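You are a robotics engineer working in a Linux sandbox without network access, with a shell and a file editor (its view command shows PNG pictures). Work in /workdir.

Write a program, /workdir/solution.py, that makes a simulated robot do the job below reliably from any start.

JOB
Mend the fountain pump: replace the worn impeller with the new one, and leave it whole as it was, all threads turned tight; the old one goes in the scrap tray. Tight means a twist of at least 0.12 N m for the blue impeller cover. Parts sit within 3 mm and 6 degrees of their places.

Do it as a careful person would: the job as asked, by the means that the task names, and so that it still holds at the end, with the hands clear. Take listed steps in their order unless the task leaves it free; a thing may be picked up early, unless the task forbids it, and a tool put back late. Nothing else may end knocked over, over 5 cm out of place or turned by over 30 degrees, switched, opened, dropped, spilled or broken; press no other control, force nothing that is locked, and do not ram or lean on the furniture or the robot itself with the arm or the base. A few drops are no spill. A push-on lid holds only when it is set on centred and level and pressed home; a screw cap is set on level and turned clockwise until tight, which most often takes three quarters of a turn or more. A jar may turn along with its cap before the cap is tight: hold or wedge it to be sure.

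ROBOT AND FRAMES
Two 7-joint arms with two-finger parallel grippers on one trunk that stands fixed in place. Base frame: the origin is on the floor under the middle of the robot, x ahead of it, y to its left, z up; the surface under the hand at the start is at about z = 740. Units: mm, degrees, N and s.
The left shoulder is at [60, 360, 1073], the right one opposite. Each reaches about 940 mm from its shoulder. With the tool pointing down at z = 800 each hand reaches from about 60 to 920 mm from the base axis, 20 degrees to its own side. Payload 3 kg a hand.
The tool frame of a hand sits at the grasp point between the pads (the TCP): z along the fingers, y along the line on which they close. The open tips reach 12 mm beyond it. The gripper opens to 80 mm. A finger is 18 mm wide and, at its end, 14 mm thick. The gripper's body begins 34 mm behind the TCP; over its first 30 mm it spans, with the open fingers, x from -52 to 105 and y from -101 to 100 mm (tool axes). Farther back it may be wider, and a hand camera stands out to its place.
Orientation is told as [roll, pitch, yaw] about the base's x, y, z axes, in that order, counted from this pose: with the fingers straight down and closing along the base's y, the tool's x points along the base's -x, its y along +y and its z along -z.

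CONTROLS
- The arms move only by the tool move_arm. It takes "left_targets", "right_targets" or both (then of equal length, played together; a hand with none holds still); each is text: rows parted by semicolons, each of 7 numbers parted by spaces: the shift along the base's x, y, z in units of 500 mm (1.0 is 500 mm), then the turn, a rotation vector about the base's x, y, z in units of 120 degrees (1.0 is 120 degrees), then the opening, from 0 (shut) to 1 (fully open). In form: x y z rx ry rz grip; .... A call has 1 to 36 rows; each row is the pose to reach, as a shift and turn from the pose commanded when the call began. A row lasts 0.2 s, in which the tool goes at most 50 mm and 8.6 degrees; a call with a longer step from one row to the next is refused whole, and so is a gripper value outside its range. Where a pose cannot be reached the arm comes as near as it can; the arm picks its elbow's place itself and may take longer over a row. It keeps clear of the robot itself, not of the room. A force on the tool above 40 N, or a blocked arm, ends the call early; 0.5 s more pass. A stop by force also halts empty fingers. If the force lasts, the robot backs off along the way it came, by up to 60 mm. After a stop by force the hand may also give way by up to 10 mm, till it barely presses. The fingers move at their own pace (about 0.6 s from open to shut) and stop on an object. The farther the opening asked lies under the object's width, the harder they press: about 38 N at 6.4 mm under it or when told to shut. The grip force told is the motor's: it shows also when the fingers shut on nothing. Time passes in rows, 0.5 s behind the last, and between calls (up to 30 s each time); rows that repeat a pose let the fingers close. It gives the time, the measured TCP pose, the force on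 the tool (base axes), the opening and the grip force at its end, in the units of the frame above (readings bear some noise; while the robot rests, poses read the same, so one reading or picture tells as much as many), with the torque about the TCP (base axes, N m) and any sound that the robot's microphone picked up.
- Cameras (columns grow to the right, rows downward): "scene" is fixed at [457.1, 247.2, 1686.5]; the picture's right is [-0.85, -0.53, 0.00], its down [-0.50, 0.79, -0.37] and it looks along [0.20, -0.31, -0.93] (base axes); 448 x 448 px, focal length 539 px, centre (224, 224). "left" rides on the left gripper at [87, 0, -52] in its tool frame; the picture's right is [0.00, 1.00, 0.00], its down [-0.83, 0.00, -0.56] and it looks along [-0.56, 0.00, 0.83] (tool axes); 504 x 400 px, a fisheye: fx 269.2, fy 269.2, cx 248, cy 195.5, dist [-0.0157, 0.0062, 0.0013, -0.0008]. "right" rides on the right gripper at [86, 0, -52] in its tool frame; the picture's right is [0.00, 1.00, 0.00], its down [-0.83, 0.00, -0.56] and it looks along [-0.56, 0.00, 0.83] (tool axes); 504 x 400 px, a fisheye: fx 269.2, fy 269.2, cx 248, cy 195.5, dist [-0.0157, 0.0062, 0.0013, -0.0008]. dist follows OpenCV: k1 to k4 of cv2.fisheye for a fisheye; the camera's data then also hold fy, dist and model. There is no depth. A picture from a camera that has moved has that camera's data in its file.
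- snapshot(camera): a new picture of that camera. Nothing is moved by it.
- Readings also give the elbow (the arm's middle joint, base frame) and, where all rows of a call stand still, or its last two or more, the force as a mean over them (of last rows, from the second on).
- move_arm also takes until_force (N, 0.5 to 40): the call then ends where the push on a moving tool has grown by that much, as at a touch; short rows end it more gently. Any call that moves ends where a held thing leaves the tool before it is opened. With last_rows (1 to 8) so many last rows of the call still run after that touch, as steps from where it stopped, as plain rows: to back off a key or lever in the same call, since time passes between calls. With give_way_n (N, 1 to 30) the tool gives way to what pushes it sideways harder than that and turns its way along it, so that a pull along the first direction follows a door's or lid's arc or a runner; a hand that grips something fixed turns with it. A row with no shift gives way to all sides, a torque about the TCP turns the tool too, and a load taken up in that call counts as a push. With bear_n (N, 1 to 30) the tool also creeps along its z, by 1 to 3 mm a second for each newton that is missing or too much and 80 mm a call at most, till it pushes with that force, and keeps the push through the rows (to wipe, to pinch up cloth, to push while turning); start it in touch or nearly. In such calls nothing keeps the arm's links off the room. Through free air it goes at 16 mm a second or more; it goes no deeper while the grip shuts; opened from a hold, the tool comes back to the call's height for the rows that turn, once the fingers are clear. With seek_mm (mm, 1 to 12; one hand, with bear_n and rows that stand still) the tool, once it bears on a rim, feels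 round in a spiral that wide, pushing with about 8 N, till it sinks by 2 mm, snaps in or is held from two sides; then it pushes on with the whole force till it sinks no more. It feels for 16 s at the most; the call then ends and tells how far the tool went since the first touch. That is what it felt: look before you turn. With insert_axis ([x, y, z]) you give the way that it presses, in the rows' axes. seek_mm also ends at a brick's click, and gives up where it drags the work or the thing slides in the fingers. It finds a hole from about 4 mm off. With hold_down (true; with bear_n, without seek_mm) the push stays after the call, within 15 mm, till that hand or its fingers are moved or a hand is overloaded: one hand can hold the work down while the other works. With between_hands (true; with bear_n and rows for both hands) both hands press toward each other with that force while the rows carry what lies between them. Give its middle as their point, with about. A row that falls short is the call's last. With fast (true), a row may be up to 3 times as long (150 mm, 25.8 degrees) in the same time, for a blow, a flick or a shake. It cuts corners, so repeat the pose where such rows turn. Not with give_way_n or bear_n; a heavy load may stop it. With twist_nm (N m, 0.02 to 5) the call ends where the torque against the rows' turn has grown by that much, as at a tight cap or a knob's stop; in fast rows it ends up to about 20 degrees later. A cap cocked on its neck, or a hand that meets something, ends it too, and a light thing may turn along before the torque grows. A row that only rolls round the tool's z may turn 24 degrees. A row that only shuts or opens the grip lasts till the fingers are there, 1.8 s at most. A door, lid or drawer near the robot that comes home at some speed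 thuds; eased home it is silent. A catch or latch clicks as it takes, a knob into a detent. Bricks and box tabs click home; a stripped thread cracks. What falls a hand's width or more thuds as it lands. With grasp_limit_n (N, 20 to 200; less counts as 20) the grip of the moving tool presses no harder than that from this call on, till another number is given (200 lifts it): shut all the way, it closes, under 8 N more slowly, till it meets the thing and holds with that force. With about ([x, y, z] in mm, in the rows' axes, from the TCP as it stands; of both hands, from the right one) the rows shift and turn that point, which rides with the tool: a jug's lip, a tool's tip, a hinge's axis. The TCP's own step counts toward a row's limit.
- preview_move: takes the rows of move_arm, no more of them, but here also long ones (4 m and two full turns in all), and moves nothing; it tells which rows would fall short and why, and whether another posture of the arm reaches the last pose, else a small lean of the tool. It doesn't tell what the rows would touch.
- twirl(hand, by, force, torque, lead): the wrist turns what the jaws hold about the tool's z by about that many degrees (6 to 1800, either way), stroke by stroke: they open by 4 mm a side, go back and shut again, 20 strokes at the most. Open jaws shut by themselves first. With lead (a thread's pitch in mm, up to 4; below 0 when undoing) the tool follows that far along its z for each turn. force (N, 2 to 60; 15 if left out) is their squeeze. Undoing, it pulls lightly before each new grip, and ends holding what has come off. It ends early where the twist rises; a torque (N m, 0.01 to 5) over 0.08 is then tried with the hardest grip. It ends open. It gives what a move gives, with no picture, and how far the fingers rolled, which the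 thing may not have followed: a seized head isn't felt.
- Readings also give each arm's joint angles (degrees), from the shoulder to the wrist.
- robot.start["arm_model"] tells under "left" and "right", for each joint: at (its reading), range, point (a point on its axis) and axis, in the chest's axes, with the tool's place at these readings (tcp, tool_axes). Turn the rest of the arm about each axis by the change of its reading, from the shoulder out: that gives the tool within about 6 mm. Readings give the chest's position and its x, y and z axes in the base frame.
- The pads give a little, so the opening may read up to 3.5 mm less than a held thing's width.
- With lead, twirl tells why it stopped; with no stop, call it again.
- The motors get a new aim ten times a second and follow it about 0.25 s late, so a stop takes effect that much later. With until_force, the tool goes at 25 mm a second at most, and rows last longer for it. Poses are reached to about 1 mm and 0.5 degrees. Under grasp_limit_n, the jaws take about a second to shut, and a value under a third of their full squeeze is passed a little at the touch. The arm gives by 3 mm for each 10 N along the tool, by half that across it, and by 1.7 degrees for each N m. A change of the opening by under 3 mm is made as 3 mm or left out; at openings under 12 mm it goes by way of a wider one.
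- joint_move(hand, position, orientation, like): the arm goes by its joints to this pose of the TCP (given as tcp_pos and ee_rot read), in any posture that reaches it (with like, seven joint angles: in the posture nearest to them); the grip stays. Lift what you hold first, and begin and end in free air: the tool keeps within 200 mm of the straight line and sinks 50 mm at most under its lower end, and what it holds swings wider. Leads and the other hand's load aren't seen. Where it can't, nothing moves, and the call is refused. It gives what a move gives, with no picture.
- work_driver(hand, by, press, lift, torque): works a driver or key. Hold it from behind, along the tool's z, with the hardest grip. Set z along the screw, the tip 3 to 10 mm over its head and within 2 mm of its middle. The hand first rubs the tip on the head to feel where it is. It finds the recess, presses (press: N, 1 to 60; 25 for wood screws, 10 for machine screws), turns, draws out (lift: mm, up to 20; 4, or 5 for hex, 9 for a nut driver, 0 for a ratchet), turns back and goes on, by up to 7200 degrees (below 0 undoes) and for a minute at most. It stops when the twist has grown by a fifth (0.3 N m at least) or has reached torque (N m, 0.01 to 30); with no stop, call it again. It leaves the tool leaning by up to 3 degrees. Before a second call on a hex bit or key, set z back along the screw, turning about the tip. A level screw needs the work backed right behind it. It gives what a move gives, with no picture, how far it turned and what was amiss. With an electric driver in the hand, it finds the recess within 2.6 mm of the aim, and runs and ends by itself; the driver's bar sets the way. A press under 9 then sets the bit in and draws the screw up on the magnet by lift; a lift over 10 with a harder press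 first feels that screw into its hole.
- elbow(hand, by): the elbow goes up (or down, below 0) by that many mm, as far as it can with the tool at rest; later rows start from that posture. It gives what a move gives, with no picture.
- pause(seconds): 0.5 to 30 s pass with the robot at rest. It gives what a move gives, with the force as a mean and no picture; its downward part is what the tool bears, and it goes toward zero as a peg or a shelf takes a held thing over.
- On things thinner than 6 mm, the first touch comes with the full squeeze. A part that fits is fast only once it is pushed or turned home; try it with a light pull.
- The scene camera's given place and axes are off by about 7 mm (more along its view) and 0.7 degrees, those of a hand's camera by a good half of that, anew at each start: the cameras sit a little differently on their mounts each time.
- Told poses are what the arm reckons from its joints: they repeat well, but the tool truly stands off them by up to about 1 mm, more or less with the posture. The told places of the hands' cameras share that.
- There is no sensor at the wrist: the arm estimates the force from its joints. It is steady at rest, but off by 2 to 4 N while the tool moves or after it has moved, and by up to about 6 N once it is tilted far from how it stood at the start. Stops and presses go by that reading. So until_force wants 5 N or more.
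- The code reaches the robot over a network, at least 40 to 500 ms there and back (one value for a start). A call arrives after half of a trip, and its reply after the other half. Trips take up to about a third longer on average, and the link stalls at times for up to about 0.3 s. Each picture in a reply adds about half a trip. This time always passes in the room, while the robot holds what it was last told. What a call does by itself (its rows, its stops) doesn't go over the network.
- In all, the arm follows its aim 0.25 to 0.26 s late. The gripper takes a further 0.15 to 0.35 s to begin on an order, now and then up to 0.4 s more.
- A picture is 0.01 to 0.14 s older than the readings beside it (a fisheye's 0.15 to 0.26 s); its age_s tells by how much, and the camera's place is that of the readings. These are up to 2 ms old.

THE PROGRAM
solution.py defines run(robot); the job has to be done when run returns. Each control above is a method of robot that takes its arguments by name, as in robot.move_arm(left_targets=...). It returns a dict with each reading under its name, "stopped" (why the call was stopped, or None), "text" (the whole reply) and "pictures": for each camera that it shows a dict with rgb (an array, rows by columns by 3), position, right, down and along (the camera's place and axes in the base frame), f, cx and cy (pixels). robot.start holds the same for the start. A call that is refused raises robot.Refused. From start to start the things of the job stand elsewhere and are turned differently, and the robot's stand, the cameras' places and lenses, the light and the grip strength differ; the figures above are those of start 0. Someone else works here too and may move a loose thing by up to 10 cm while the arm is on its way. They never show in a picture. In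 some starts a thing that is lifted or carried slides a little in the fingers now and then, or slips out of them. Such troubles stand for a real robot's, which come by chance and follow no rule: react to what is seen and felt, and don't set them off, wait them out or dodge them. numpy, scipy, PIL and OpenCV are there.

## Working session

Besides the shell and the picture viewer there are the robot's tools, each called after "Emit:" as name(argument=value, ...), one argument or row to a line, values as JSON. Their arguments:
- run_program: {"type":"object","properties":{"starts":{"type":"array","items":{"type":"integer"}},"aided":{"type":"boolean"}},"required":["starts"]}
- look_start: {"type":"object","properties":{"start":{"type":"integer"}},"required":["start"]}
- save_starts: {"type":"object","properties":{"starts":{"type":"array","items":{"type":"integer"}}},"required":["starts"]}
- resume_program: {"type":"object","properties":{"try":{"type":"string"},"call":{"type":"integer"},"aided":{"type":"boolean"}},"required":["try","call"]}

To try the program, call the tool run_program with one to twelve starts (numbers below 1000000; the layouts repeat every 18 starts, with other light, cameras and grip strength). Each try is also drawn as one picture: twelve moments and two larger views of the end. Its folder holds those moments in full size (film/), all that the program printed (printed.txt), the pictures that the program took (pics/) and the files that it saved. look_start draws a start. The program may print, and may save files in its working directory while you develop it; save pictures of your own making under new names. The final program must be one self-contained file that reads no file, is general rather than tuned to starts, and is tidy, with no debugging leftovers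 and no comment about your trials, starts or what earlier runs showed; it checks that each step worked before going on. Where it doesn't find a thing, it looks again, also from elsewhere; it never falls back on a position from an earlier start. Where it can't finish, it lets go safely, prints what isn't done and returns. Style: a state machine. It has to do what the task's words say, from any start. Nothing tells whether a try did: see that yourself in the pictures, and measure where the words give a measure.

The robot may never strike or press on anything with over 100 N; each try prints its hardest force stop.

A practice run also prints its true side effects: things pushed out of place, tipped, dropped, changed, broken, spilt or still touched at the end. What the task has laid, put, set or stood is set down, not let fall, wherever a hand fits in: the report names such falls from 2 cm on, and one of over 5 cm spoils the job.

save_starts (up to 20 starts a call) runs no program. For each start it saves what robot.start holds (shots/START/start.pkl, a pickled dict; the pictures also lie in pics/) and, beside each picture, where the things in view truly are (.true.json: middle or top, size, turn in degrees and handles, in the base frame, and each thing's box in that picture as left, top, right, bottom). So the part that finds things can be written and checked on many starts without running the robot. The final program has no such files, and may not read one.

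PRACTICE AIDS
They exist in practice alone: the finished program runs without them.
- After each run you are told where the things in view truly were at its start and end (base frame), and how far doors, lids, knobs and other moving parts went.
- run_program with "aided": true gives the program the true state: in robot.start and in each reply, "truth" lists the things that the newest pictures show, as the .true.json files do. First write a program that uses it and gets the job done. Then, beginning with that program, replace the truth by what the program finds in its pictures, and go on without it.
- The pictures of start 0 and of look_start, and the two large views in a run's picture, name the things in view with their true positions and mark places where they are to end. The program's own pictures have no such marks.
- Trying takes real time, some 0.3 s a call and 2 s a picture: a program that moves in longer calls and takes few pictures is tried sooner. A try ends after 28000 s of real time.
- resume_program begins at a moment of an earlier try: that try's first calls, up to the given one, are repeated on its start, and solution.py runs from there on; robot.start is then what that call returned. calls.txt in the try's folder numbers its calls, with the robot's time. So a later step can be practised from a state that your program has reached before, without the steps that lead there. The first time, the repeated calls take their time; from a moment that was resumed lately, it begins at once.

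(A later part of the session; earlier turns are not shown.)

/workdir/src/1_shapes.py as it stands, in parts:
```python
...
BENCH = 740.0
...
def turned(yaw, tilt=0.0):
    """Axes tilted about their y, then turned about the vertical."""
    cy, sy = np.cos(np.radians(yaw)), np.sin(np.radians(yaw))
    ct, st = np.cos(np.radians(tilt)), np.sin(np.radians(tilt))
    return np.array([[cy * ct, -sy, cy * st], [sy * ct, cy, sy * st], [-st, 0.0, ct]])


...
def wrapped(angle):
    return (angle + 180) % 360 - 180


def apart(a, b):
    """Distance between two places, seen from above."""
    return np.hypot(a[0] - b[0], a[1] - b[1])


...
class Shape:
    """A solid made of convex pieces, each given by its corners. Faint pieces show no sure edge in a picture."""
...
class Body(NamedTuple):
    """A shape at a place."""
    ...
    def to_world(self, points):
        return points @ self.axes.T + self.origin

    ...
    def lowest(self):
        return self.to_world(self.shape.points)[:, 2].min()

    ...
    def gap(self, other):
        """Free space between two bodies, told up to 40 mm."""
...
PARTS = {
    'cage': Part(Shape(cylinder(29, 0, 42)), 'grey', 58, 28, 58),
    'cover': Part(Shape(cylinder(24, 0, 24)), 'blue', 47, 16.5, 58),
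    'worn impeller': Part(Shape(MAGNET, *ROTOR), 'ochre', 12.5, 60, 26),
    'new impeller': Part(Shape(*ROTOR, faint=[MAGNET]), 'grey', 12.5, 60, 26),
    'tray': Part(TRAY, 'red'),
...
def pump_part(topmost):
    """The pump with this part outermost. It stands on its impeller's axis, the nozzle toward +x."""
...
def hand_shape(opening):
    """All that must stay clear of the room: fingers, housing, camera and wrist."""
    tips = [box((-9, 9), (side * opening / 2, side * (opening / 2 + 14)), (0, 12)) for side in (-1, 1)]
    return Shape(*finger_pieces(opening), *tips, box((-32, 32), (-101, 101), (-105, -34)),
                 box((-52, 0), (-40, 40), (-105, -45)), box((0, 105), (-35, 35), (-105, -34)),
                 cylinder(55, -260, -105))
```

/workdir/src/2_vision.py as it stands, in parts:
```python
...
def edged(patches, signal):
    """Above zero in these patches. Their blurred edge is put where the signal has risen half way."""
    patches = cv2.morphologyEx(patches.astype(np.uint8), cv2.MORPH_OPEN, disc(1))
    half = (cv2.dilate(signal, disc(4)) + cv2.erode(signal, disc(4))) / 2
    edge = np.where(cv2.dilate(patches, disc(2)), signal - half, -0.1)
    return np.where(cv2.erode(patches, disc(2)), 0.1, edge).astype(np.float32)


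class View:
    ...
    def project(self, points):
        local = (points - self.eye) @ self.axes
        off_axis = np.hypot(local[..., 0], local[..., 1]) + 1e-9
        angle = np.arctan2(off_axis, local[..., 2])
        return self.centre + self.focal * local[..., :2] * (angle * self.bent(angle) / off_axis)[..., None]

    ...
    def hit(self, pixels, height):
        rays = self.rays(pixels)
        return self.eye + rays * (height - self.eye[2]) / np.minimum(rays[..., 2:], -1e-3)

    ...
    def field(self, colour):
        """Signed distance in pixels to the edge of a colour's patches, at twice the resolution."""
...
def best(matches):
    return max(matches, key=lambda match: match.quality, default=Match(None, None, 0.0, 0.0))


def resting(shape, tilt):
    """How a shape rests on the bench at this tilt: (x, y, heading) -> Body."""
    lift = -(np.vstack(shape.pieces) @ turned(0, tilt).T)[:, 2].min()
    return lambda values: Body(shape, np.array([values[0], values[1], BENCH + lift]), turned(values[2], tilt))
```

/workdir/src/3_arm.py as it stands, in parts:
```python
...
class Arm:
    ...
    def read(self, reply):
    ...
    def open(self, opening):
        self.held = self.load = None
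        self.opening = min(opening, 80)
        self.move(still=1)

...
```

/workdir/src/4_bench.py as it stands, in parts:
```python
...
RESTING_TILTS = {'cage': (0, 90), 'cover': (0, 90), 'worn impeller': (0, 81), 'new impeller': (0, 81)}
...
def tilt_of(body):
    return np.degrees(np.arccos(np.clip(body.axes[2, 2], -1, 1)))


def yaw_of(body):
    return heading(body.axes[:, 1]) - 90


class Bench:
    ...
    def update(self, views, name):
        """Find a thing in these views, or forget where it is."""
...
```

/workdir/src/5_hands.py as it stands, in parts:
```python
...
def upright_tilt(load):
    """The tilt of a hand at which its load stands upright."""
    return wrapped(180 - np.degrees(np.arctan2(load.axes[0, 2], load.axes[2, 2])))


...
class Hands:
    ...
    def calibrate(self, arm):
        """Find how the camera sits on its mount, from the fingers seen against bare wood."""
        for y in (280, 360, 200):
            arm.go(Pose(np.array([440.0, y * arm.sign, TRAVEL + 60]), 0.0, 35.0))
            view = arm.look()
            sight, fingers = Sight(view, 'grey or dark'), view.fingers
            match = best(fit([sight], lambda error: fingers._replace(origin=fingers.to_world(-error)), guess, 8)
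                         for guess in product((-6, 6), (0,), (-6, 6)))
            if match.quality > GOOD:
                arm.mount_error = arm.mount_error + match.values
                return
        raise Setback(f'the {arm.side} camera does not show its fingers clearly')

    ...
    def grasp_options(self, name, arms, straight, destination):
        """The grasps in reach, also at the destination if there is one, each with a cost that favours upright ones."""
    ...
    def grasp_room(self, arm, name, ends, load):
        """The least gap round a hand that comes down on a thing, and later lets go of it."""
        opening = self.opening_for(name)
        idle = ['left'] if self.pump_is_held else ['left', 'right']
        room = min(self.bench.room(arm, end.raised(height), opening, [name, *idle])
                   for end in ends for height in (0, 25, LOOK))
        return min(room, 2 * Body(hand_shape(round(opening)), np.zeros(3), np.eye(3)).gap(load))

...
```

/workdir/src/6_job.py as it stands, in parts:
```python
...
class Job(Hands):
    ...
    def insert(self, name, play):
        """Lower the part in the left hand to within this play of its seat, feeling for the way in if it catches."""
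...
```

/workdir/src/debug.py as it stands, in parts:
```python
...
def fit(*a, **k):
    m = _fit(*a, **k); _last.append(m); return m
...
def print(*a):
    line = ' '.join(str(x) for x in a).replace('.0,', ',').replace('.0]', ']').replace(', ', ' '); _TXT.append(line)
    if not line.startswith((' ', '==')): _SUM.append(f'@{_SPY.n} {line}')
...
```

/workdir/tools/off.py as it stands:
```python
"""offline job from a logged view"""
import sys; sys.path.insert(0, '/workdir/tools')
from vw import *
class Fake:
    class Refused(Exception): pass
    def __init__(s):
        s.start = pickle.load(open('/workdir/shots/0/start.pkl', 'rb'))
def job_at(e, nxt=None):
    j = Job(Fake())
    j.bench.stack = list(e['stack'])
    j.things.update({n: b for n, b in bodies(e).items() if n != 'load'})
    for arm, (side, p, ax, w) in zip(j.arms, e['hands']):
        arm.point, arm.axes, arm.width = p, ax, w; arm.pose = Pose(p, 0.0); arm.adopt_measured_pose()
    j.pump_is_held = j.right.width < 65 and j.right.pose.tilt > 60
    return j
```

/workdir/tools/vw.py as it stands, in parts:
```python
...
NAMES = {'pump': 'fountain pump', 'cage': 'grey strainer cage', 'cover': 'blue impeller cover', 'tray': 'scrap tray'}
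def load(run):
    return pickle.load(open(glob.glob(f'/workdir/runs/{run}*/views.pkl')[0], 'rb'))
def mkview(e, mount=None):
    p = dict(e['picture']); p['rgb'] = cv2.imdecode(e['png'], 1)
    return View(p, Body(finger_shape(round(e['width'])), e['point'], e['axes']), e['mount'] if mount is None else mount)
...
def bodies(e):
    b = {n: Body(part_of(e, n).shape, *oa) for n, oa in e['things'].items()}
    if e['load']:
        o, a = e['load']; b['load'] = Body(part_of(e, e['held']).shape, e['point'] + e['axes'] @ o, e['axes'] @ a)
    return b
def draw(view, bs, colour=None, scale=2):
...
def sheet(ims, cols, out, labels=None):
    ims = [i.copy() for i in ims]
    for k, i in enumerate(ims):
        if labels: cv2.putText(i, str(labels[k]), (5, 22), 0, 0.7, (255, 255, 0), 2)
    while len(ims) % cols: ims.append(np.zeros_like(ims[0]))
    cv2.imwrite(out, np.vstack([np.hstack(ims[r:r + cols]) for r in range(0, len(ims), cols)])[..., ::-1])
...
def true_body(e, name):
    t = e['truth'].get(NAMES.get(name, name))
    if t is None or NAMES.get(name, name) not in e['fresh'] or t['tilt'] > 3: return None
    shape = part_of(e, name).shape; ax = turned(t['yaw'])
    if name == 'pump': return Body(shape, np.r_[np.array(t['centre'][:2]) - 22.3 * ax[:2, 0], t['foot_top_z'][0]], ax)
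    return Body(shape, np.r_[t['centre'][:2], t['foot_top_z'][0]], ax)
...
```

```bash
cd /workdir && cat > /tmp/t1.py <<'E'
import sys; sys.path.insert(0, '/workdir/tools')
from off import *
import collections
for run, name, foot, yaw, tilt in (('024_start11', 'worn impeller', None, None, 81), ('024_start4', 'new impeller', None, None, 81), ('024_start12', 'new impeller', None, None, 0)):
    log = load(run); e = log[-1]; j = job_at(e)
    if tilt:
        vs = [mkview(x) for x in log[-2:]]
        j.things.pop(name, None)
        j.bench.update(vs, name)
    j.pump_is_held = False
    print(run, {n: (b.origin.round(), round(yaw_of(b)), round(tilt_of(b))) for n, b in j.things.items()})
    opts = sorted(j.grasp_options(name, list(j.arms), False, None), key=itemgetter(0))
    print(len(opts))
    for cost, arm, ends, ld in opts[:400:max(1,len(opts)//25)]:
        print(round(cost), arm.side, ends[0].point.round(), round(ends[0].yaw), ends[0].tilt, round(upright_tilt(ld)), round(j.grasp_room(arm, name, ends, ld),1), round(Body(hand_shape(46), np.zeros(3), np.eye(3)).gap(ld),1), round(Body(hand_shape(46), ends[0].point, ends[0].axes).lowest()))
E
python3 /tmp/t1.py
```

```text
024_start11 {'leaflet': (array([880.,  39., 740.]), -6, 0), 'tray': (array([ 764., -190.,  740.]), 89, 0), 'pump': (array([479.,  35., 740.]), -93, 0), 'worn impeller': (array([625.,  57., 749.]), -127, 81)}
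13
85 left [590.  11. 761.] -127 45 -36 -25.7 8.0 746
85 left [590.  10. 761.] -127 50 -31 -25.7 8.4 746
85 left [590.  10. 761.] -127 55 -26 -26.9 8.5 744
85 left [590.  10. 760.] -127 60 -21 -25.1 8.8 738
85 left [590.  10. 760.] -127 65 -16 -24.9 9.3 732
89 left [591.  11. 762.] 53 -25 56 -23.4 8.0 747
89 left [591.  12. 762.] 53 -20 61 -20.6 8.1 748
89 left [592.  12. 762.] 53 -15 66 -20.7 8.4 748
89 left [592.  12. 762.] 53 -10 71 -18.8 8.5 749
110 right [591.  11. 762.] 53 -25 56 -23.4 8.0 747
110 right [591.  12. 762.] 53 -20 61 -20.6 8.1 748
110 right [592.  12. 762.] 53 -15 66 -20.7 8.4 748
110 right [592.  12. 762.] 53 -10 71 -18.8 8.5 749
024_start4 {'leaflet': (array([837., -24., 740.]), 5, 0), 'tray': (array([ 711., -137.,  740.]), 90, 0), 'pump': (array([478.,  40., 740.]), -90, 0), 'cage': (array([446., 218., 740.]), -1, 0), 'cover': (array([553., 215., 740.]), -184, 0), 'worn impeller': (array([500., 126., 749.]), -152, 81), 'new impeller': (array([626., 159., 749.]), -176, 81)}
18
85 left [569. 155. 762.] 4 -25 56 -7.5 8.0 747
85 left [569. 155. 762.] 4 -20 61 -4.6 8.1 748
85 left [569. 155. 762.] 4 -15 66 -0.7 8.4 748
85 left [570. 155. 762.] 4 -10 71 -0.2 8.5 749
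89 left [568. 155. 761.] -176 45 -36 -7.7 8.0 746
89 left [567. 155. 761.] -176 50 -31 -14.8 8.4 746
89 left [567. 155. 761.] -176 55 -26 -19.5 8.5 744
89 left [567. 155. 760.] -176 60 -21 -9.9 8.8 738
89 left [567. 155. 760.] -176 65 -16 -13.8 9.3 732
106 right [569. 155. 762.] 4 -25 56 -7.5 8.0 747
106 right [569. 155. 762.] 4 -20 61 -4.6 8.1 748
106 right [569. 155. 762.] 4 -15 66 -0.7 8.4 748
106 right [570. 155. 762.] 4 -10 71 -0.2 8.5 749
118 right [568. 155. 761.] 184 45 -36 -7.7 8.0 746
118 right [567. 155. 761.] 184 50 -31 -14.8 8.4 746
118 right [567. 155. 761.] 184 55 -26 -19.5 8.5 744
118 right [567. 155. 760.] 184 60 -21 -9.9 8.8 738
118 right [567. 155. 760.] 184 65 -16 -13.8 9.3 732
024_start12 {'leaflet': (array([942., -53., 740.]), 0, 0), 'tray': (array([ 808., -287.,  740.]), -270, 0), 'new impeller': (array([841., -10., 749.]), 20, 81), 'pump': (array([479.,  38., 740.]), -92, 0), 'cage': (array([417., 270., 740.]), -49, 0), 'cover': (array([402., 140., 740.]), -54, 0), 'worn impeller': (array([540., 229., 740.]), -50, 0)}
0
```

```bash
cd /workdir && cat > tools/slips.py <<'E'
import sys, glob, pickle, re
N = {'pump': 'fountain pump', 'cage': 'grey strainer cage', 'cover': 'blue impeller cover'}
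for d in sorted(sum((glob.glob(f'/workdir/runs/{p}*/') for p in sys.argv[1:]), [])):
    try: L = open(d + 'log.txt').read().split('\n'); V = pickle.load(open(d + 'views.pkl', 'rb'))
    except Exception: continue
    last = None
    for l in L:
        m = re.match(r'   \.(\d+) t\d+ \w \d+r (\[.*?\])', l)
        if m: last = m
        m = re.match(r'(\w+): the (.*) (slipped|has slid)', l)
        if m:
            n = int(last[1]); name = N.get(m[2], m[2])
            ts = [e['truth'][name] for e in V if e['n'] > n and name in e['fresh']][:1]
            print(d.split('/')[-2], n, m[1], m[2], m[3], last[2], '->', [(t['centre'], t['tilt'], t['foot_top_z']) for t in ts])
E
python3 tools/slips.py 02
```

```text
024_start10 63 take_off_cage cage slipped [439.1 227.5 780.3] -> [([460.0, 173.0, 761.0], 0, [740.0, 782.0])]
024_start10 117 take_off_cover cover slipped [479.5 128.3 860.7] -> []
024_start10 149 take_out_worn worn impeller slipped [477.9 36.9 885.8] -> []
024_start11 163 put_in_new new impeller has slid [498 148.7 886.6] -> [([497.0, 148.0, 859.0], 0, [826.0, 892.0])]
024_start11 335 scrap_worn worn impeller slipped [640 -2.9 814.4] -> [([606.0, 32.0, 755.0], 81, [731.0, 779.0])]
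024_start13 155 put_in_new new impeller has slid [498.1 149.9 885.6] -> [([499.0, 149.0, 858.0], 1, [825.0, 892.0])]
024_start13 295 put_on_cage cage slipped [459.4 146.6 872.1] -> [([559.0, 103.0, 761.0], 180, [740.0, 782.0])]
024_start13 333 put_on_cage cage slipped [556.9 101.8 872.2] -> [([599.0, 68.0, 761.0], 180, [740.0, 782.0])]
024_start13 371 put_on_cage cage has slid [596.9 66.4 871.3] -> [([598.0, 68.0, 865.0], 180, [844.0, 886.0])]
024_start16 158 put_in_new new impeller has slid [500 148.1 885.6] -> [([500.0, 147.0, 858.0], 0, [825.0, 891.0])]
024_start2 59 take_off_cage cage slipped [479.5 39.5 870.9] -> [([480.0, 39.0, 820.0], 0, [799.0, 841.0])]
024_start3 147 take_out_worn worn impeller slipped [521.9 202.5 814.3] -> [([494.0, 154.0, 773.0], 0, [740.0, 806.0])]
024_start3 295 put_on_cage cage has slid [546.7 222.4 871.3] -> [([551.0, 227.0, 851.0], 0, [830.0, 872.0])]
024_start4 62 take_off_cage cage slipped [421.4 268.7 783.4] -> [([446.0, 218.0, 761.0], 0, [740.0, 782.0])]
024_start4 137 take_out_worn worn impeller slipped [477.2 130.3 813.6] -> [([471.0, 111.0, 755.0], 81, [729.0, 781.0])]
024_start4 160 put_in_new new impeller slipped [552.2 132 813.8] -> [([591.0, 156.0, 755.0], 81, [729.0, 781.0])]
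024_start9 154 put_in_new new impeller has slid [499.8 148.7 886.2] -> [([500.0, 148.0, 859.0], 0, [826.0, 892.0])]
```

```bash
cd /workdir && grep -n 'see cage' runs/024_start13/log.txt | cut -c1-140 | head -14
```

```text
60:  see cage v[10] q0.82/0.82 n1  err [-0.8  0.3  0. ] yaw 0 tilt 0/0 true [419 272 761]
244:  see cage v[41] q0.82/0.82 n1  err [-0.5 -0.2  0. ] yaw 0 tilt 0/0 true [419 272 761]
246:  see cage v[42] q0.89/0.89 n1  err [-0.2 -0.4  0. ] yaw 0 tilt 0/0 true [419 272 761]
264:  see cage v[44 45] q0.75/0.75 n14  err [1.2 0.1 0. ] yaw 0 tilt 0/180 true [559 103 761]
278:  see cage v[49] q0.78/0.78 n1  err [-1.9 -1.5  0. ] yaw 0 tilt 0/180 true [559 103 761]
281:  see cage v[50] q0.67/0.67 n1  err [-2.  -1.2  0. ] yaw 0 tilt 0/180 true [559 103 761]
295:  see cage v[51 52] q0.67/0.68 n14  err [0.8 0.3 0. ] yaw 0 tilt 0/180 true [599 68 761]
310:  see cage v[56] q0.80/0.80 n1  err [-1.9 -0.6  0. ] yaw 0 tilt 0/180 true [599 68 761]
313:  see cage v[57] q0.69/0.69 n1  err [-2.2 -1.3  0. ] yaw 0 tilt 0/180 true [599 68 761]
328:  see cage v[59] q0.78/0.78 n1  err [-1.3 -0.9  0. ] yaw 0 tilt 0/180 true [599 93 761]
336:  see cage v[62] q0.88/0.88 n1  err [-1.  -1.6  0. ] yaw 0 tilt 0/180 true [599 93 761]
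338:  see cage v[63] q0.82/0.82 n1  err [-0.8 -1.8  0. ] yaw 0 tilt 0/180 true [599 93 761]
361:  see cage v[65] q0.89/0.89 n1  err [-0.4 -1.2  0. ] yaw 0 tilt 0/180 true [455 150 761]
369:  see cage v[68] q0.90/0.90 n1  err [-0.1 -1.3  0. ] yaw 0 tilt 0/180 true [455 150 761]
```

```bash
cd /workdir && cat > /tmp/t2.py <<'E'
import sys; sys.path.insert(0, '/workdir/tools')
from vw import *
log = load('024_start13')
ims = [mkview(log[i]).picture['rgb'] for i in (10, 41, 42, 13, 49, 50, 44, 45)]
sheet(ims, 4, '/workdir/view/v.png', [10, 41, 42, 13, 49, 50, 44, 45])
E
python3 /tmp/t2.py
```

```text
(no output)
```

View /workdir/view/v.png

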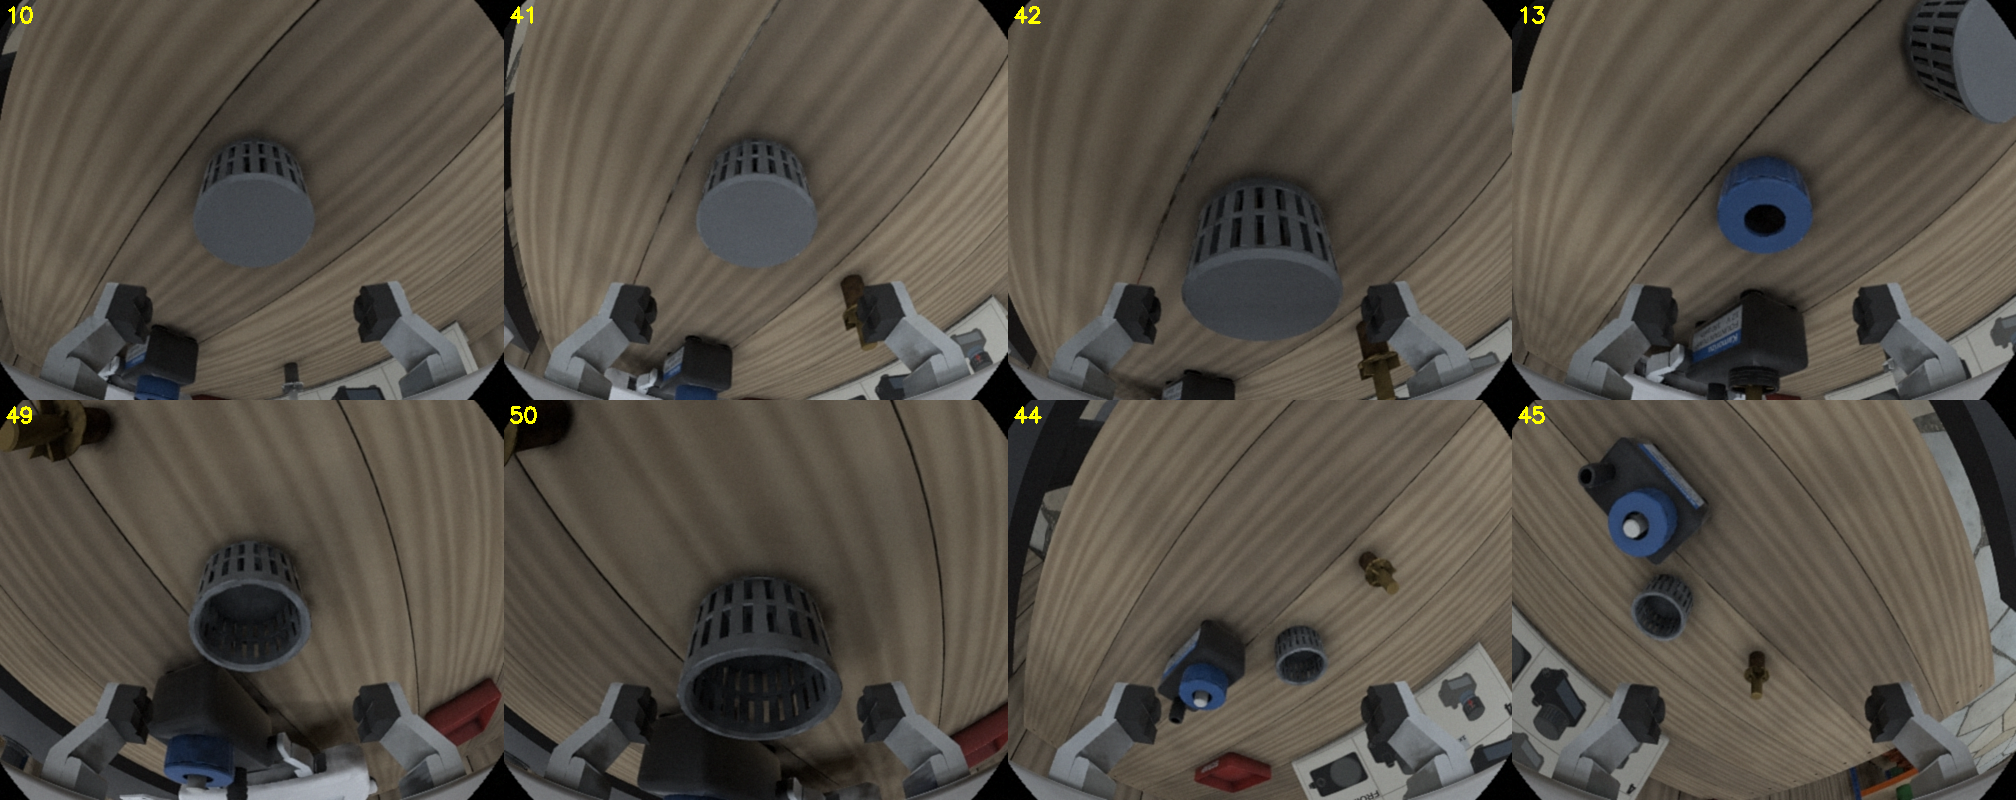

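```bash
cd /workdir && grep -h '^  load' runs/024_start*/log.txt | cut -c1-120 | sort | awk '{print}' | head -60
```

```text
  load cage v40 a0.83 s0.52 d[-0.4 -0.3] model err [-0.2 -0.1 -0.4] yaw 0 tilt 0/0 true [428 147 865]
  load cage v41 a0.82 s0.37 d[ 0.1 -0.4] model err [ 0.4 -0.4 -0.1] yaw 0 tilt 0/0 true [429 142 865]
  load cage v42 a0.35 s0.67 d[4.4 6.2] model err [-3.3 -4.  13.4] yaw 0 tilt 0/0 true [551 227 851]
  load cage v43 a0.82 s0.43 d[-1.   1.8] model err [ 0.8  0.2 -0.2] yaw 0 tilt 0/0 true [449 195 865]
  load cage v43 a0.82 s0.45 d[-1.7  0.2] model err [ 0.   0.7 -0.3] yaw 0 tilt 0/0 true [427 143 865]
  load cage v44 a0.81 s0.55 d[-0.8  0.7] model err [ 0.3 -0.2 -0.4] yaw 0 tilt 0/0 true [423 145 865]
  load cage v44 a0.83 s0.56 d[-0.6  0.1] model err [-0.   0.2 -0.4] yaw 0 tilt 0/0 true [427 145 865]
  load cage v47 a0.79 s0.57 d[-2.1  1.1] model err [0.5 0.2 0.2] yaw 0 tilt 0/0 true [450 195 865]
  load cage v48 a0.62 s0.44 d[-0.1 -0.4] model err [ 0.   0.1 -0.5] yaw 0 tilt 0/0 true [573 198 865]
  load cage v58 a0.68 s0.35 d[-6.4  8.7] model err [-1.2 -1.9 -0.5] yaw 0 tilt 0/180 true [598 68 865]
  load cage v64 a0.84 s0.35 d[ 0.8 -1.7] model err [-0.3 -1.4  0.2] yaw 0 tilt 0/180 true [598 93 865]
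  load cage v70 a0.73 s0.41 d[ 0.6 -1.2] model err [ 1.1 -1.9  0.4] yaw 0 tilt 0/180 true [454 151 865]
  load cage v76 a0.83 s0.41 d[ 1.  -2.5] model err [-0.1 -2.  -0.6] yaw 0 tilt 0/180 true [453 153 865]
  load cage v82 a0.86 s0.41 d[ 0.3 -1.5] model err [ 0.  -1.7 -0.5] yaw 0 tilt 0/180 true [455 148 865]
  load cage v88 a0.85 s0.42 d[ 0.2 -1.6] model err [ 0.2 -1.5 -0.8] yaw 0 tilt 0/180 true [455 144 866]
  load cover v31 a0.92 s0.65 d[-1.5  0.8] model err [ 0.6 -0.1  0.1] yaw 0 tilt 0/0 true [405 141 856]
  load cover v32 a0.87 s0.47 d[-0.8  0. ] model err [ 0.4 -1.2  0. ] yaw 0 tilt 0/0 true [409 136 856]
  load cover v33 a0.88 s0.64 d[-0.8  0.5] model err [ 0.6 -1.1 -0.2] yaw 0 tilt 0/0 true [403 142 856]
  load cover v34 a0.85 s0.50 d[-0.2 -0.1] model err [ 1.  -1.6 -0.2] yaw 0 tilt 0/0 true [404 140 856]
  load cover v34 a0.87 s0.65 d[-1.3  1.2] model err [ 0.6 -1.  -0.3] yaw 0 tilt 0/0 true [405 139 856]
  load cover v35 a0.78 s0.63 d[-1.4  0.7] model err [-0.1 -0.2 -0.2] yaw 0 tilt 0/0 true [358 102 856]
  load cover v35 a0.86 s0.64 d[-1.2  0.5] model err [ 0.1 -0.6 -0.5] yaw 0 tilt 0/0 true [406 139 856]
  load cover v35 a0.90 s0.65 d[-0.8  0.8] model err [ 0.6 -0.1 -0.3] yaw 0 tilt 0/0 true [402 138 856]
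  load new impeller v21 a0.69 s0.20 d[-6.9  7.2] model err [-0.6  0.6  0.5] yaw 0 tilt 0/1 true [499 149 858]
  load new impeller v21 a0.73 s0.20 d[-5.8  5.5] model err [-0.2  1.1  0.2] yaw 0 tilt 0/0 true [500 148 859]
  load new impeller v22 a0.59 s0.16 d[-4.6  4.4] model err [0.8 0.4 0.2] yaw 0 tilt 0/0 true [497 148 859]
  load new impeller v22 a0.61 s0.19 d[-6.8  8.2] model err [-0.2  0.8  0.8] yaw 0 tilt 0/0 true [500 147 858]
  load new impeller v24 a0.66 s0.34 d[ 1.  -1.5] model err [-0.5  0.5 -0.2] yaw 0 tilt 0/0 true [554 128 859]
  load new impeller v24 a0.75 s0.36 d[ 0.7 -1.5] model err [-0.6 -0.1  0.1] yaw 0 tilt 0/0 true [556 129 859]
  load new impeller v25 a0.70 s0.44 d[ 0.7 -1.2] model err [0.4 0.1 0.1] yaw 0 tilt 0/0 true [557 127 858]
  load new impeller v26 a0.70 s0.29 d[ 1.6 -0.5] model err [ 0.1  0.5 -0.2] yaw 0 tilt 0/0 true [547 174 859]
  load new impeller v27 a0.69 s0.46 d[ 1.2 -1.2] model err [ 0.1 -0.5 -0.1] yaw 0 tilt 0/0 true [498 150 859]
  load new impeller v27 a0.75 s0.37 d[ 1.2 -1.9] model err [-0.7  0.3 -0.4] yaw 0 tilt 0/0 true [500 148 859]
  load new impeller v28 a0.75 s0.34 d[ 0.  -0.6] model err [-0.1  1.2  0. ] yaw 0 tilt 0/0 true [499 147 859]
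  load new impeller v28 a0.80 s0.29 d[ 0.4 -1. ] model err [-0.6  0.5 -0.2] yaw 0 tilt 0/0 true [497 148 859]
```

```bash
cd /workdir && for s in 11 16 1; do echo "-- $s"; grep -v '^   \.' runs/024_start$s/log.txt | grep -B2 'has moved' | cut -c1-130; done; grep -h 'see pump' runs/024_start11/log.txt runs/024_start16/log.txt | cut -c1-120 | awk 'NR%1==0' | head -12; python3 - <<'E'
import pickle
for s in (11,16):
    V = pickle.load(open(f'/workdir/runs/024_start{s}/views.pkl','rb'))
    print([(e['n'], e['truth']['fountain pump']['centre'], e['truth']['fountain pump']['yaw']) for e in V[:7] if 'fountain pump' in e['truth']])
E
```

```text
-- 11
== bring_pump
  see pump v[4] q0.80/0.80 n1  err [-1.3 -0.2  0. ] yaw 1 tilt 0/0 true [754 200 784]
bring_pump: the pump has moved
-- 16
== bring_pump
  see pump v[4] q0.64/0.64 n1  err [-3.3 -0.4  0. ] yaw -7 tilt 0/0 true [701 92 784]
bring_pump: the pump has moved
--
  top [40 41] [0.15 0.88] [480.7  35.4 738.7] true [481 35 810]
  see cage v[42] q0.04/0.84 n22  err [-0.7  0.9  0. ] yaw 0 tilt 0/0 true [414 369 761]
put_on_cage: the cage has moved
-- 1
  see cover v[29] q0.79/0.79 n1  err [-0.4 -0.   0. ] yaw 0 tilt 0/0 true [404 139 752]
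  see cover v[30] q0.00/0.87 n8  err [-0.5 -1.4  0. ] yaw 0 tilt 0/0 true [357 102 752]
put_on_cover: the cover has moved
  see pump v[2 3] q0.47/0.54 n12  err [-5.9 -7.9  0. ] yaw -15 tilt 0/0 true [754 200 784]
  see pump v[4] q0.80/0.80 n1  err [-1.3 -0.2  0. ] yaw 1 tilt 0/0 true [754 200 784]
  see pump v[5] q0.80/0.80 n1  err [-1.2 -0.9  0. ] yaw 1 tilt 0/0 true [754 200 784]
  see pump v[6] q0.71/0.71 n1  err [-0.1  0.1  0. ] yaw 3 tilt 0/0 true [754 200 784]
  see pump v[7] q0.81/0.81 n1  err [-0.2  0.7  0. ] yaw 2 tilt 0/0 true [479 18 784]
  see pump v[8] q0.66/0.66 n1  err [-1.4 -2.2  0. ] yaw -0 tilt 0/0 true [479 18 784]
  see pump v[2 3] q0.56/0.58 n12  err [-17.9  -3.5   0. ] yaw -36 tilt 0/0 true [701 92 784]
  see pump v[4] q0.64/0.64 n1  err [-3.3 -0.4  0. ] yaw -7 tilt 0/0 true [701 92 784]
  see pump v[5] q0.69/0.69 n1  err [-0.7  0.5  0. ] yaw 1 tilt 0/0 true [701 92 784]
  see pump v[6] q0.73/0.73 n1  err [-0.3  0.2  0. ] yaw 0 tilt 0/0 true [701 92 784]
  see pump v[7] q0.75/0.75 n1  err [-0.4  1.5  0. ] yaw 1 tilt 0/0 true [480 18 784]
  see pump v[8] q0.67/0.67 n1  err [-0.2 -1.7  0. ] yaw -1 tilt 0/0 true [480 18 784]
[(3, [754.0, 200.0, 784.0], -38.0), (6, [754.0, 200.0, 784.0], -38.0), (10, [754.0, 200.0, 784.0], -38.0), (15, [754.0, 200.0, 784.0], -38.0), (20, [754.0, 200.0, 784.0], -38.0), (26, [754.0, 200.0, 784.0], -38.0), (29, [754.0, 200.0, 784.0], -38.0)]
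[(3, [701.0, 92.0, 784.0], -64.0), (6, [701.0, 92.0, 784.0], -64.0), (10, [701.0, 92.0, 784.0], -64.0), (14, [701.0, 92.0, 784.0], -64.0), (20, [701.0, 92.0, 784.0], -64.0), (26, [701.0, 92.0, 784.0], -64.0), (29, [701.0, 92.0, 784.0], -64.0)]
```

```bash
cd /workdir && cat > /tmp/t3.py <<'E'
import sys; sys.path.insert(0, '/workdir/tools')
from vw import *
ims=[]
for run in ('024_start11','024_start16'):
    log = load(run)
    for i in (2,3,4):
        e=log[i]; v=mkview(e); b=bodies(log[4])['pump'] if i<4 else bodies(log[5])['pump']
        im=draw(v,[b],'grey',2); c=v.project(b.to_world(b.shape.middle))*2
        x,y=int(np.clip(c[0]-250,0,508)),int(np.clip(c[1]-200,0,400))
        ims.append(im[y:y+400,x:x+500])
sheet(ims,3,'/workdir/view/v.png')
E
python3 /tmp/t3.py
```

```text
(no output)
```

View /workdir/view/v.png

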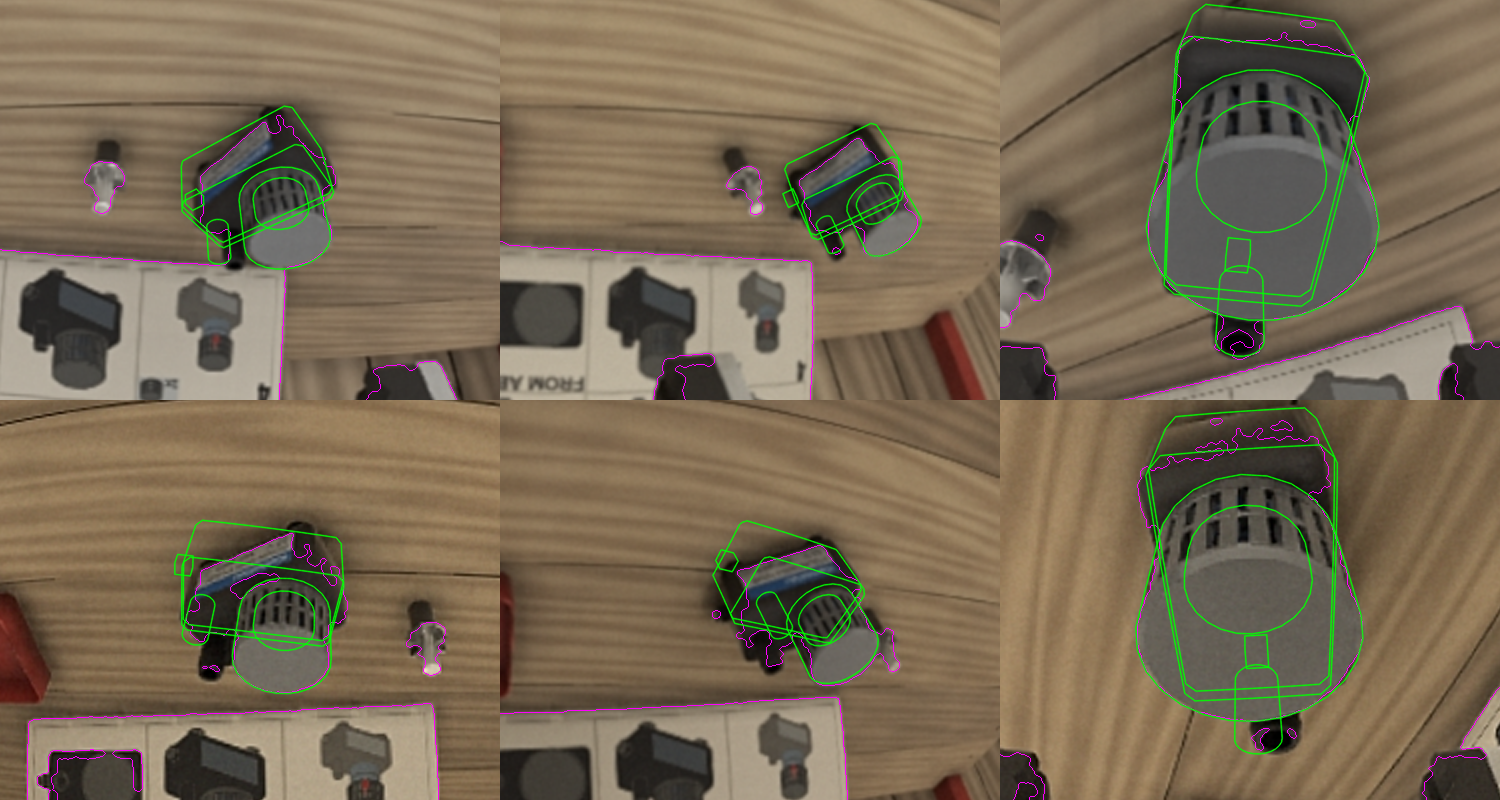

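```bash
cd /workdir && cat > /tmp/t4.py <<'E'
import sys; sys.path.insert(0, '/workdir/tools')
from off import *
import vw
runs = [d.split('/')[-2] for d in sorted(glob.glob('/workdir/runs/02[234]*/views.pkl')) for d in [d]]
runs = [p.split('/')[-2] for p in sorted(glob.glob('/workdir/runs/02[24]*/views.pkl'))]
def shape_for(top, faint):
    s = pump_part(top).shape
    return s if faint else Shape(*s.pieces)
SH = {(t, f): shape_for(t, f) for t in ('cage',) for f in (0, 1)}
res = {}
rng = np.random.default_rng(0)
for r in runs:
    log = pickle.load(open(f'/workdir/runs/{r}/views.pkl', 'rb'))
    es = [e for e in log if e['caller'] == 'search'][:2]
    cs = [e for e in log if e['caller'] == 'confirm' and e['stack'][-1:] == ['cage'] and 'pump' in e['things'] and 'fountain pump' in e['fresh'] and apart(e['point'], e['things']['pump'][0]) < 70][:4]
    for kind, group in [('survey', es)] + [('close' if abs(e['axes'][2, 2]) > .6 else 'hold', [e]) for e in cs]:
        e = dict(group[-1]); tb = true_body(e, 'pump')
        if tb is None: continue
        j = job_at(cs[0] if kind == 'survey' else e)
        for a, (sd, p, ax, w) in zip(j.arms, e['hands']): a.point, a.axes, a.width = p, ax, w
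        vs = [mkview(x) for x in group]
        for v in vs:
            logs = np.log(cv2.GaussianBlur(v.picture['rgb'].astype(np.float32), (0, 0), 0.7) + 1)
            wood = v.on_bench & ~v.blind & (v.colours['grey or dark'] < 0)
            br = np.exp(logs[..., 1] - np.median(logs[..., 1][wood]))
            for th in (0.3, 0.4): v.colours[th] = np.maximum(v.colours['grey'], edged(br < th, -br))
        for col, faint in product(('grey', 0.3, 0.4, 'grey or dark'), (0, 1)):
            sights = j.bench.sights(vs, 'pump')
            for s_ in sights: s_.field = s_.view.field(col)
            sh = SH['cage', faint]
            ms = [fit(sights, resting(sh, 0), (*(tb.origin[:2] + d), yaw_of(tb) + dy), (100, 100, 200)) for d, dy in (((5, -5), 20), ((-6, 4), -25), ((4, 4), 180))][: 3 if kind == 'survey' else 2]
            m = best(ms)
            res.setdefault((kind, str(col), faint), []).append([apart(m.body.origin, tb.origin), abs(wrapped(yaw_of(m.body) - yaw_of(tb))), m.quality])
for k in sorted(res):
    a = np.array(res[k]); print(k, len(a), 'pos %.1f/%.1f yaw %.1f/%.1f q %.2f/%.2f' % (np.median(a[:, 0]), a[:, 0].max(), np.median(a[:, 1]), a[:, 1].max(), np.median(a[:, 2]), a[:, 2].min()))
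E
time python3 /tmp/t4.py
```

```text
Traceback (most recent call last):
  File "/tmp/t4.py", line 19, in <module>
    j = job_at(cs[0] if kind == 'survey' else e)
               ~~^^^
IndexError: list index out of range

real	0m0.729s
user	0m0.590s
sys	0m0.054s
```

```bash
cd /workdir && sed -i "s/    for kind, group in \[('survey', es)\]/    if not cs or len(es) < 2: continue\n    for kind, group in [('survey', es)]/" /tmp/t4.py && time python3 /tmp/t4.py
```

```text
('close', '0.3', 0) 39 pos 1.3/3.1 yaw 0.5/1.5 q 0.66/0.48
('close', '0.3', 1) 39 pos 1.4/3.7 yaw 0.7/12.1 q 0.75/0.38
('close', '0.4', 0) 39 pos 1.2/3.2 yaw 0.5/1.1 q 0.70/0.51
('close', '0.4', 1) 39 pos 1.3/5.2 yaw 0.5/15.0 q 0.79/0.35
('close', 'grey', 0) 39 pos 1.3/3.4 yaw 0.5/1.5 q 0.64/0.50
('close', 'grey', 1) 39 pos 1.6/7.0 yaw 1.0/16.6 q 0.75/0.30
('close', 'grey or dark', 0) 39 pos 1.1/3.6 yaw 0.5/2.3 q 0.76/0.49
('close', 'grey or dark', 1) 39 pos 1.4/4.5 yaw 0.6/23.9 q 0.80/0.27
('hold', '0.3', 0) 9 pos 1.4/2.0 yaw 0.6/22.4 q 0.62/0.35
('hold', '0.3', 1) 9 pos 1.6/2.6 yaw 0.7/24.1 q 0.75/0.47
('hold', '0.4', 0) 9 pos 1.3/1.8 yaw 0.4/0.9 q 0.65/0.59
('hold', '0.4', 1) 9 pos 1.5/2.4 yaw 0.6/11.8 q 0.76/0.57
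('hold', 'grey', 0) 9 pos 1.1/2.5 yaw 23.3/24.5 q 0.40/0.27
('hold', 'grey', 1) 9 pos 1.6/2.4 yaw 23.5/25.4 q 0.52/0.36
('hold', 'grey or dark', 0) 9 pos 1.1/1.8 yaw 0.3/0.5 q 0.67/0.65
('hold', 'grey or dark', 1) 9 pos 1.5/2.5 yaw 0.6/26.0 q 0.81/0.48
('survey', '0.3', 0) 12 pos 2.4/5.5 yaw 1.5/4.7 q 0.63/0.54
('survey', '0.3', 1) 12 pos 3.7/31.5 yaw 1.7/176.6 q 0.70/0.27
('survey', '0.4', 0) 12 pos 2.6/4.0 yaw 1.1/2.2 q 0.70/0.62
('survey', '0.4', 1) 12 pos 2.7/5.0 yaw 1.2/3.5 q 0.77/0.22
('survey', 'grey', 0) 12 pos 2.4/14.8 yaw 3.1/10.1 q 0.47/0.32
('survey', 'grey', 1) 12 pos 3.7/32.5 yaw 3.0/172.6 q 0.62/0.20
('survey', 'grey or dark', 0) 12 pos 2.8/4.8 yaw 0.9/2.5 q 0.71/0.62
('survey', 'grey or dark', 1) 12 pos 3.1/32.2 yaw 0.9/175.7 q 0.78/0.31
real	1m4.215s
user	1m0.792s
sys	0m0.632s
```

```bash
cd /workdir && cat > /tmp/t5.py <<'E'
import sys; sys.path.insert(0, '/workdir/tools')
from off import *
runs = [p.split('/')[-2] for p in sorted(glob.glob('/workdir/runs/02[24]*/views.pkl'))]
res = {}
VAR = {'new impeller': [('grey', 1), ('grey or dark', 0), ('grey or dark', 1), (0.4, 0)], 'cage': [('grey', 0), ('grey or dark', 0), (0.4, 0)], 'worn impeller': [('ochre', 0), ('od', 0)]}
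for r in runs:
    log = pickle.load(open(f'/workdir/runs/{r}/views.pkl', 'rb'))
    es = [e for e in log if e['caller'] == 'search'][:2]
    c0 = [e for e in log if e['caller'] == 'confirm']
    if len(es) < 2 or not c0: continue
    for name in VAR:
      cs = [e for e in c0 if name in e['things'] and NAMES.get(name, name) in e['fresh'] and apart(e['point'], e['things'][name][0]) < 40][:3]
      for kind, group in [('survey', es)] * (name == 'new impeller') + [('close', [e]) for e in cs]:
        e = dict(group[-1]); tb = true_body(e, name)
        if tb is None: continue
        j = job_at(c0[0] if kind == 'survey' else e)
        if kind == 'survey': j.things['pump'] = true_body(c0[0], 'pump')
        for a, (sd, p, ax, w) in zip(j.arms, e['hands']): a.point, a.axes, a.width = p, ax, w
        vs = [mkview(x) for x in group]
        for v in vs:
            logs = np.log(cv2.GaussianBlur(v.picture['rgb'].astype(np.float32), (0, 0), 0.7) + 1)
            wood = v.on_bench & ~v.blind & (v.colours['grey or dark'] < 0)
            br = np.exp(logs[..., 1] - np.median(logs[..., 1][wood]))
            v.colours[0.4] = np.maximum(v.colours['grey'], edged(br < 0.4, -br))
            v.colours['od'] = np.maximum(v.colours['ochre'], edged(br < 0.4, -br))
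        for col, faint in VAR[name]:
            sights = j.bench.sights(vs, name)
            for s_ in sights: s_.field = s_.view.field(col)
            sh = PARTS[name].shape if faint else Shape(*PARTS[name].shape.pieces)
            m = best(fit(sights, resting(sh, 0), (*(tb.origin[:2] + d), 0), (100, 100, 200)) for d in ((4, -4),))
            L = RESTING_TILTS[name][1]
            mid = tb.to_world(sh.middle)
            alt = []
            for yaw in range(0, 360, 60):
                spot = vs[-1].hit(vs[-1].project(mid), BENCH + (turned(0, L) @ sh.middle)[2] + resting(sh, L)((0, 0, 0)).origin[2] - BENCH)
                st = spot - turned(yaw, L) @ sh.middle
                alt.append(fit(sights, resting(sh, L), (*st[:2], yaw), (100, 100, 200)))
            res.setdefault((name, kind, str(col), faint), []).append([apart(m.body.origin, tb.origin), m.quality, m.quality - best(alt).quality])
for k in sorted(res):
    a = np.array(res[k]); print(k, len(a), 'pos %.1f/%.1f q %.2f/%.2f lead over lying %.2f/%.2f' % (np.median(a[:, 0]), a[:, 0].max(), np.median(a[:, 1]), a[:, 1].min(), np.median(a[:, 2]), a[:, 2].min()))
E
time python3 /tmp/t5.py
```

```text
('cage', 'close', '0.4', 0) 25 pos 0.7/2.0 q 0.84/0.78 lead over lying 0.49/0.39
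('cage', 'close', 'grey', 0) 25 pos 0.6/2.0 q 0.83/0.78 lead over lying 0.48/0.41
('cage', 'close', 'grey or dark', 0) 25 pos 1.1/2.3 q 0.77/0.60 lead over lying 0.39/0.25
('new impeller', 'close', '0.4', 0) 25 pos 0.7/1.8 q 0.62/0.46 lead over lying 0.17/0.06
('new impeller', 'close', 'grey', 1) 25 pos 0.6/2.1 q 0.75/0.36 lead over lying 0.34/-0.13
('new impeller', 'close', 'grey or dark', 0) 25 pos 0.8/2.9 q 0.73/0.52 lead over lying 0.25/0.07
('new impeller', 'close', 'grey or dark', 1) 25 pos 0.8/2.2 q 0.74/0.35 lead over lying 0.31/-0.02
('new impeller', 'survey', '0.4', 0) 12 pos 1.4/7.6 q 0.80/0.60 lead over lying 0.23/-0.13
('new impeller', 'survey', 'grey', 1) 12 pos 2.2/7.9 q 0.73/0.20 lead over lying 0.12/-0.20
('new impeller', 'survey', 'grey or dark', 0) 12 pos 1.4/7.6 q 0.76/0.60 lead over lying 0.24/-0.13
('new impeller', 'survey', 'grey or dark', 1) 12 pos 2.4/8.0 q 0.74/0.17 lead over lying 0.17/-0.34
('worn impeller', 'close', 'ochre', 0) 23 pos 1.1/2.8 q 0.80/0.53 lead over lying 0.36/0.13
('worn impeller', 'close', 'od', 0) 23 pos 1.4/3.1 q 0.80/0.19 lead over lying 0.35/-0.08
real	1m6.803s
user	1m3.934s
sys	0m0.473s
```

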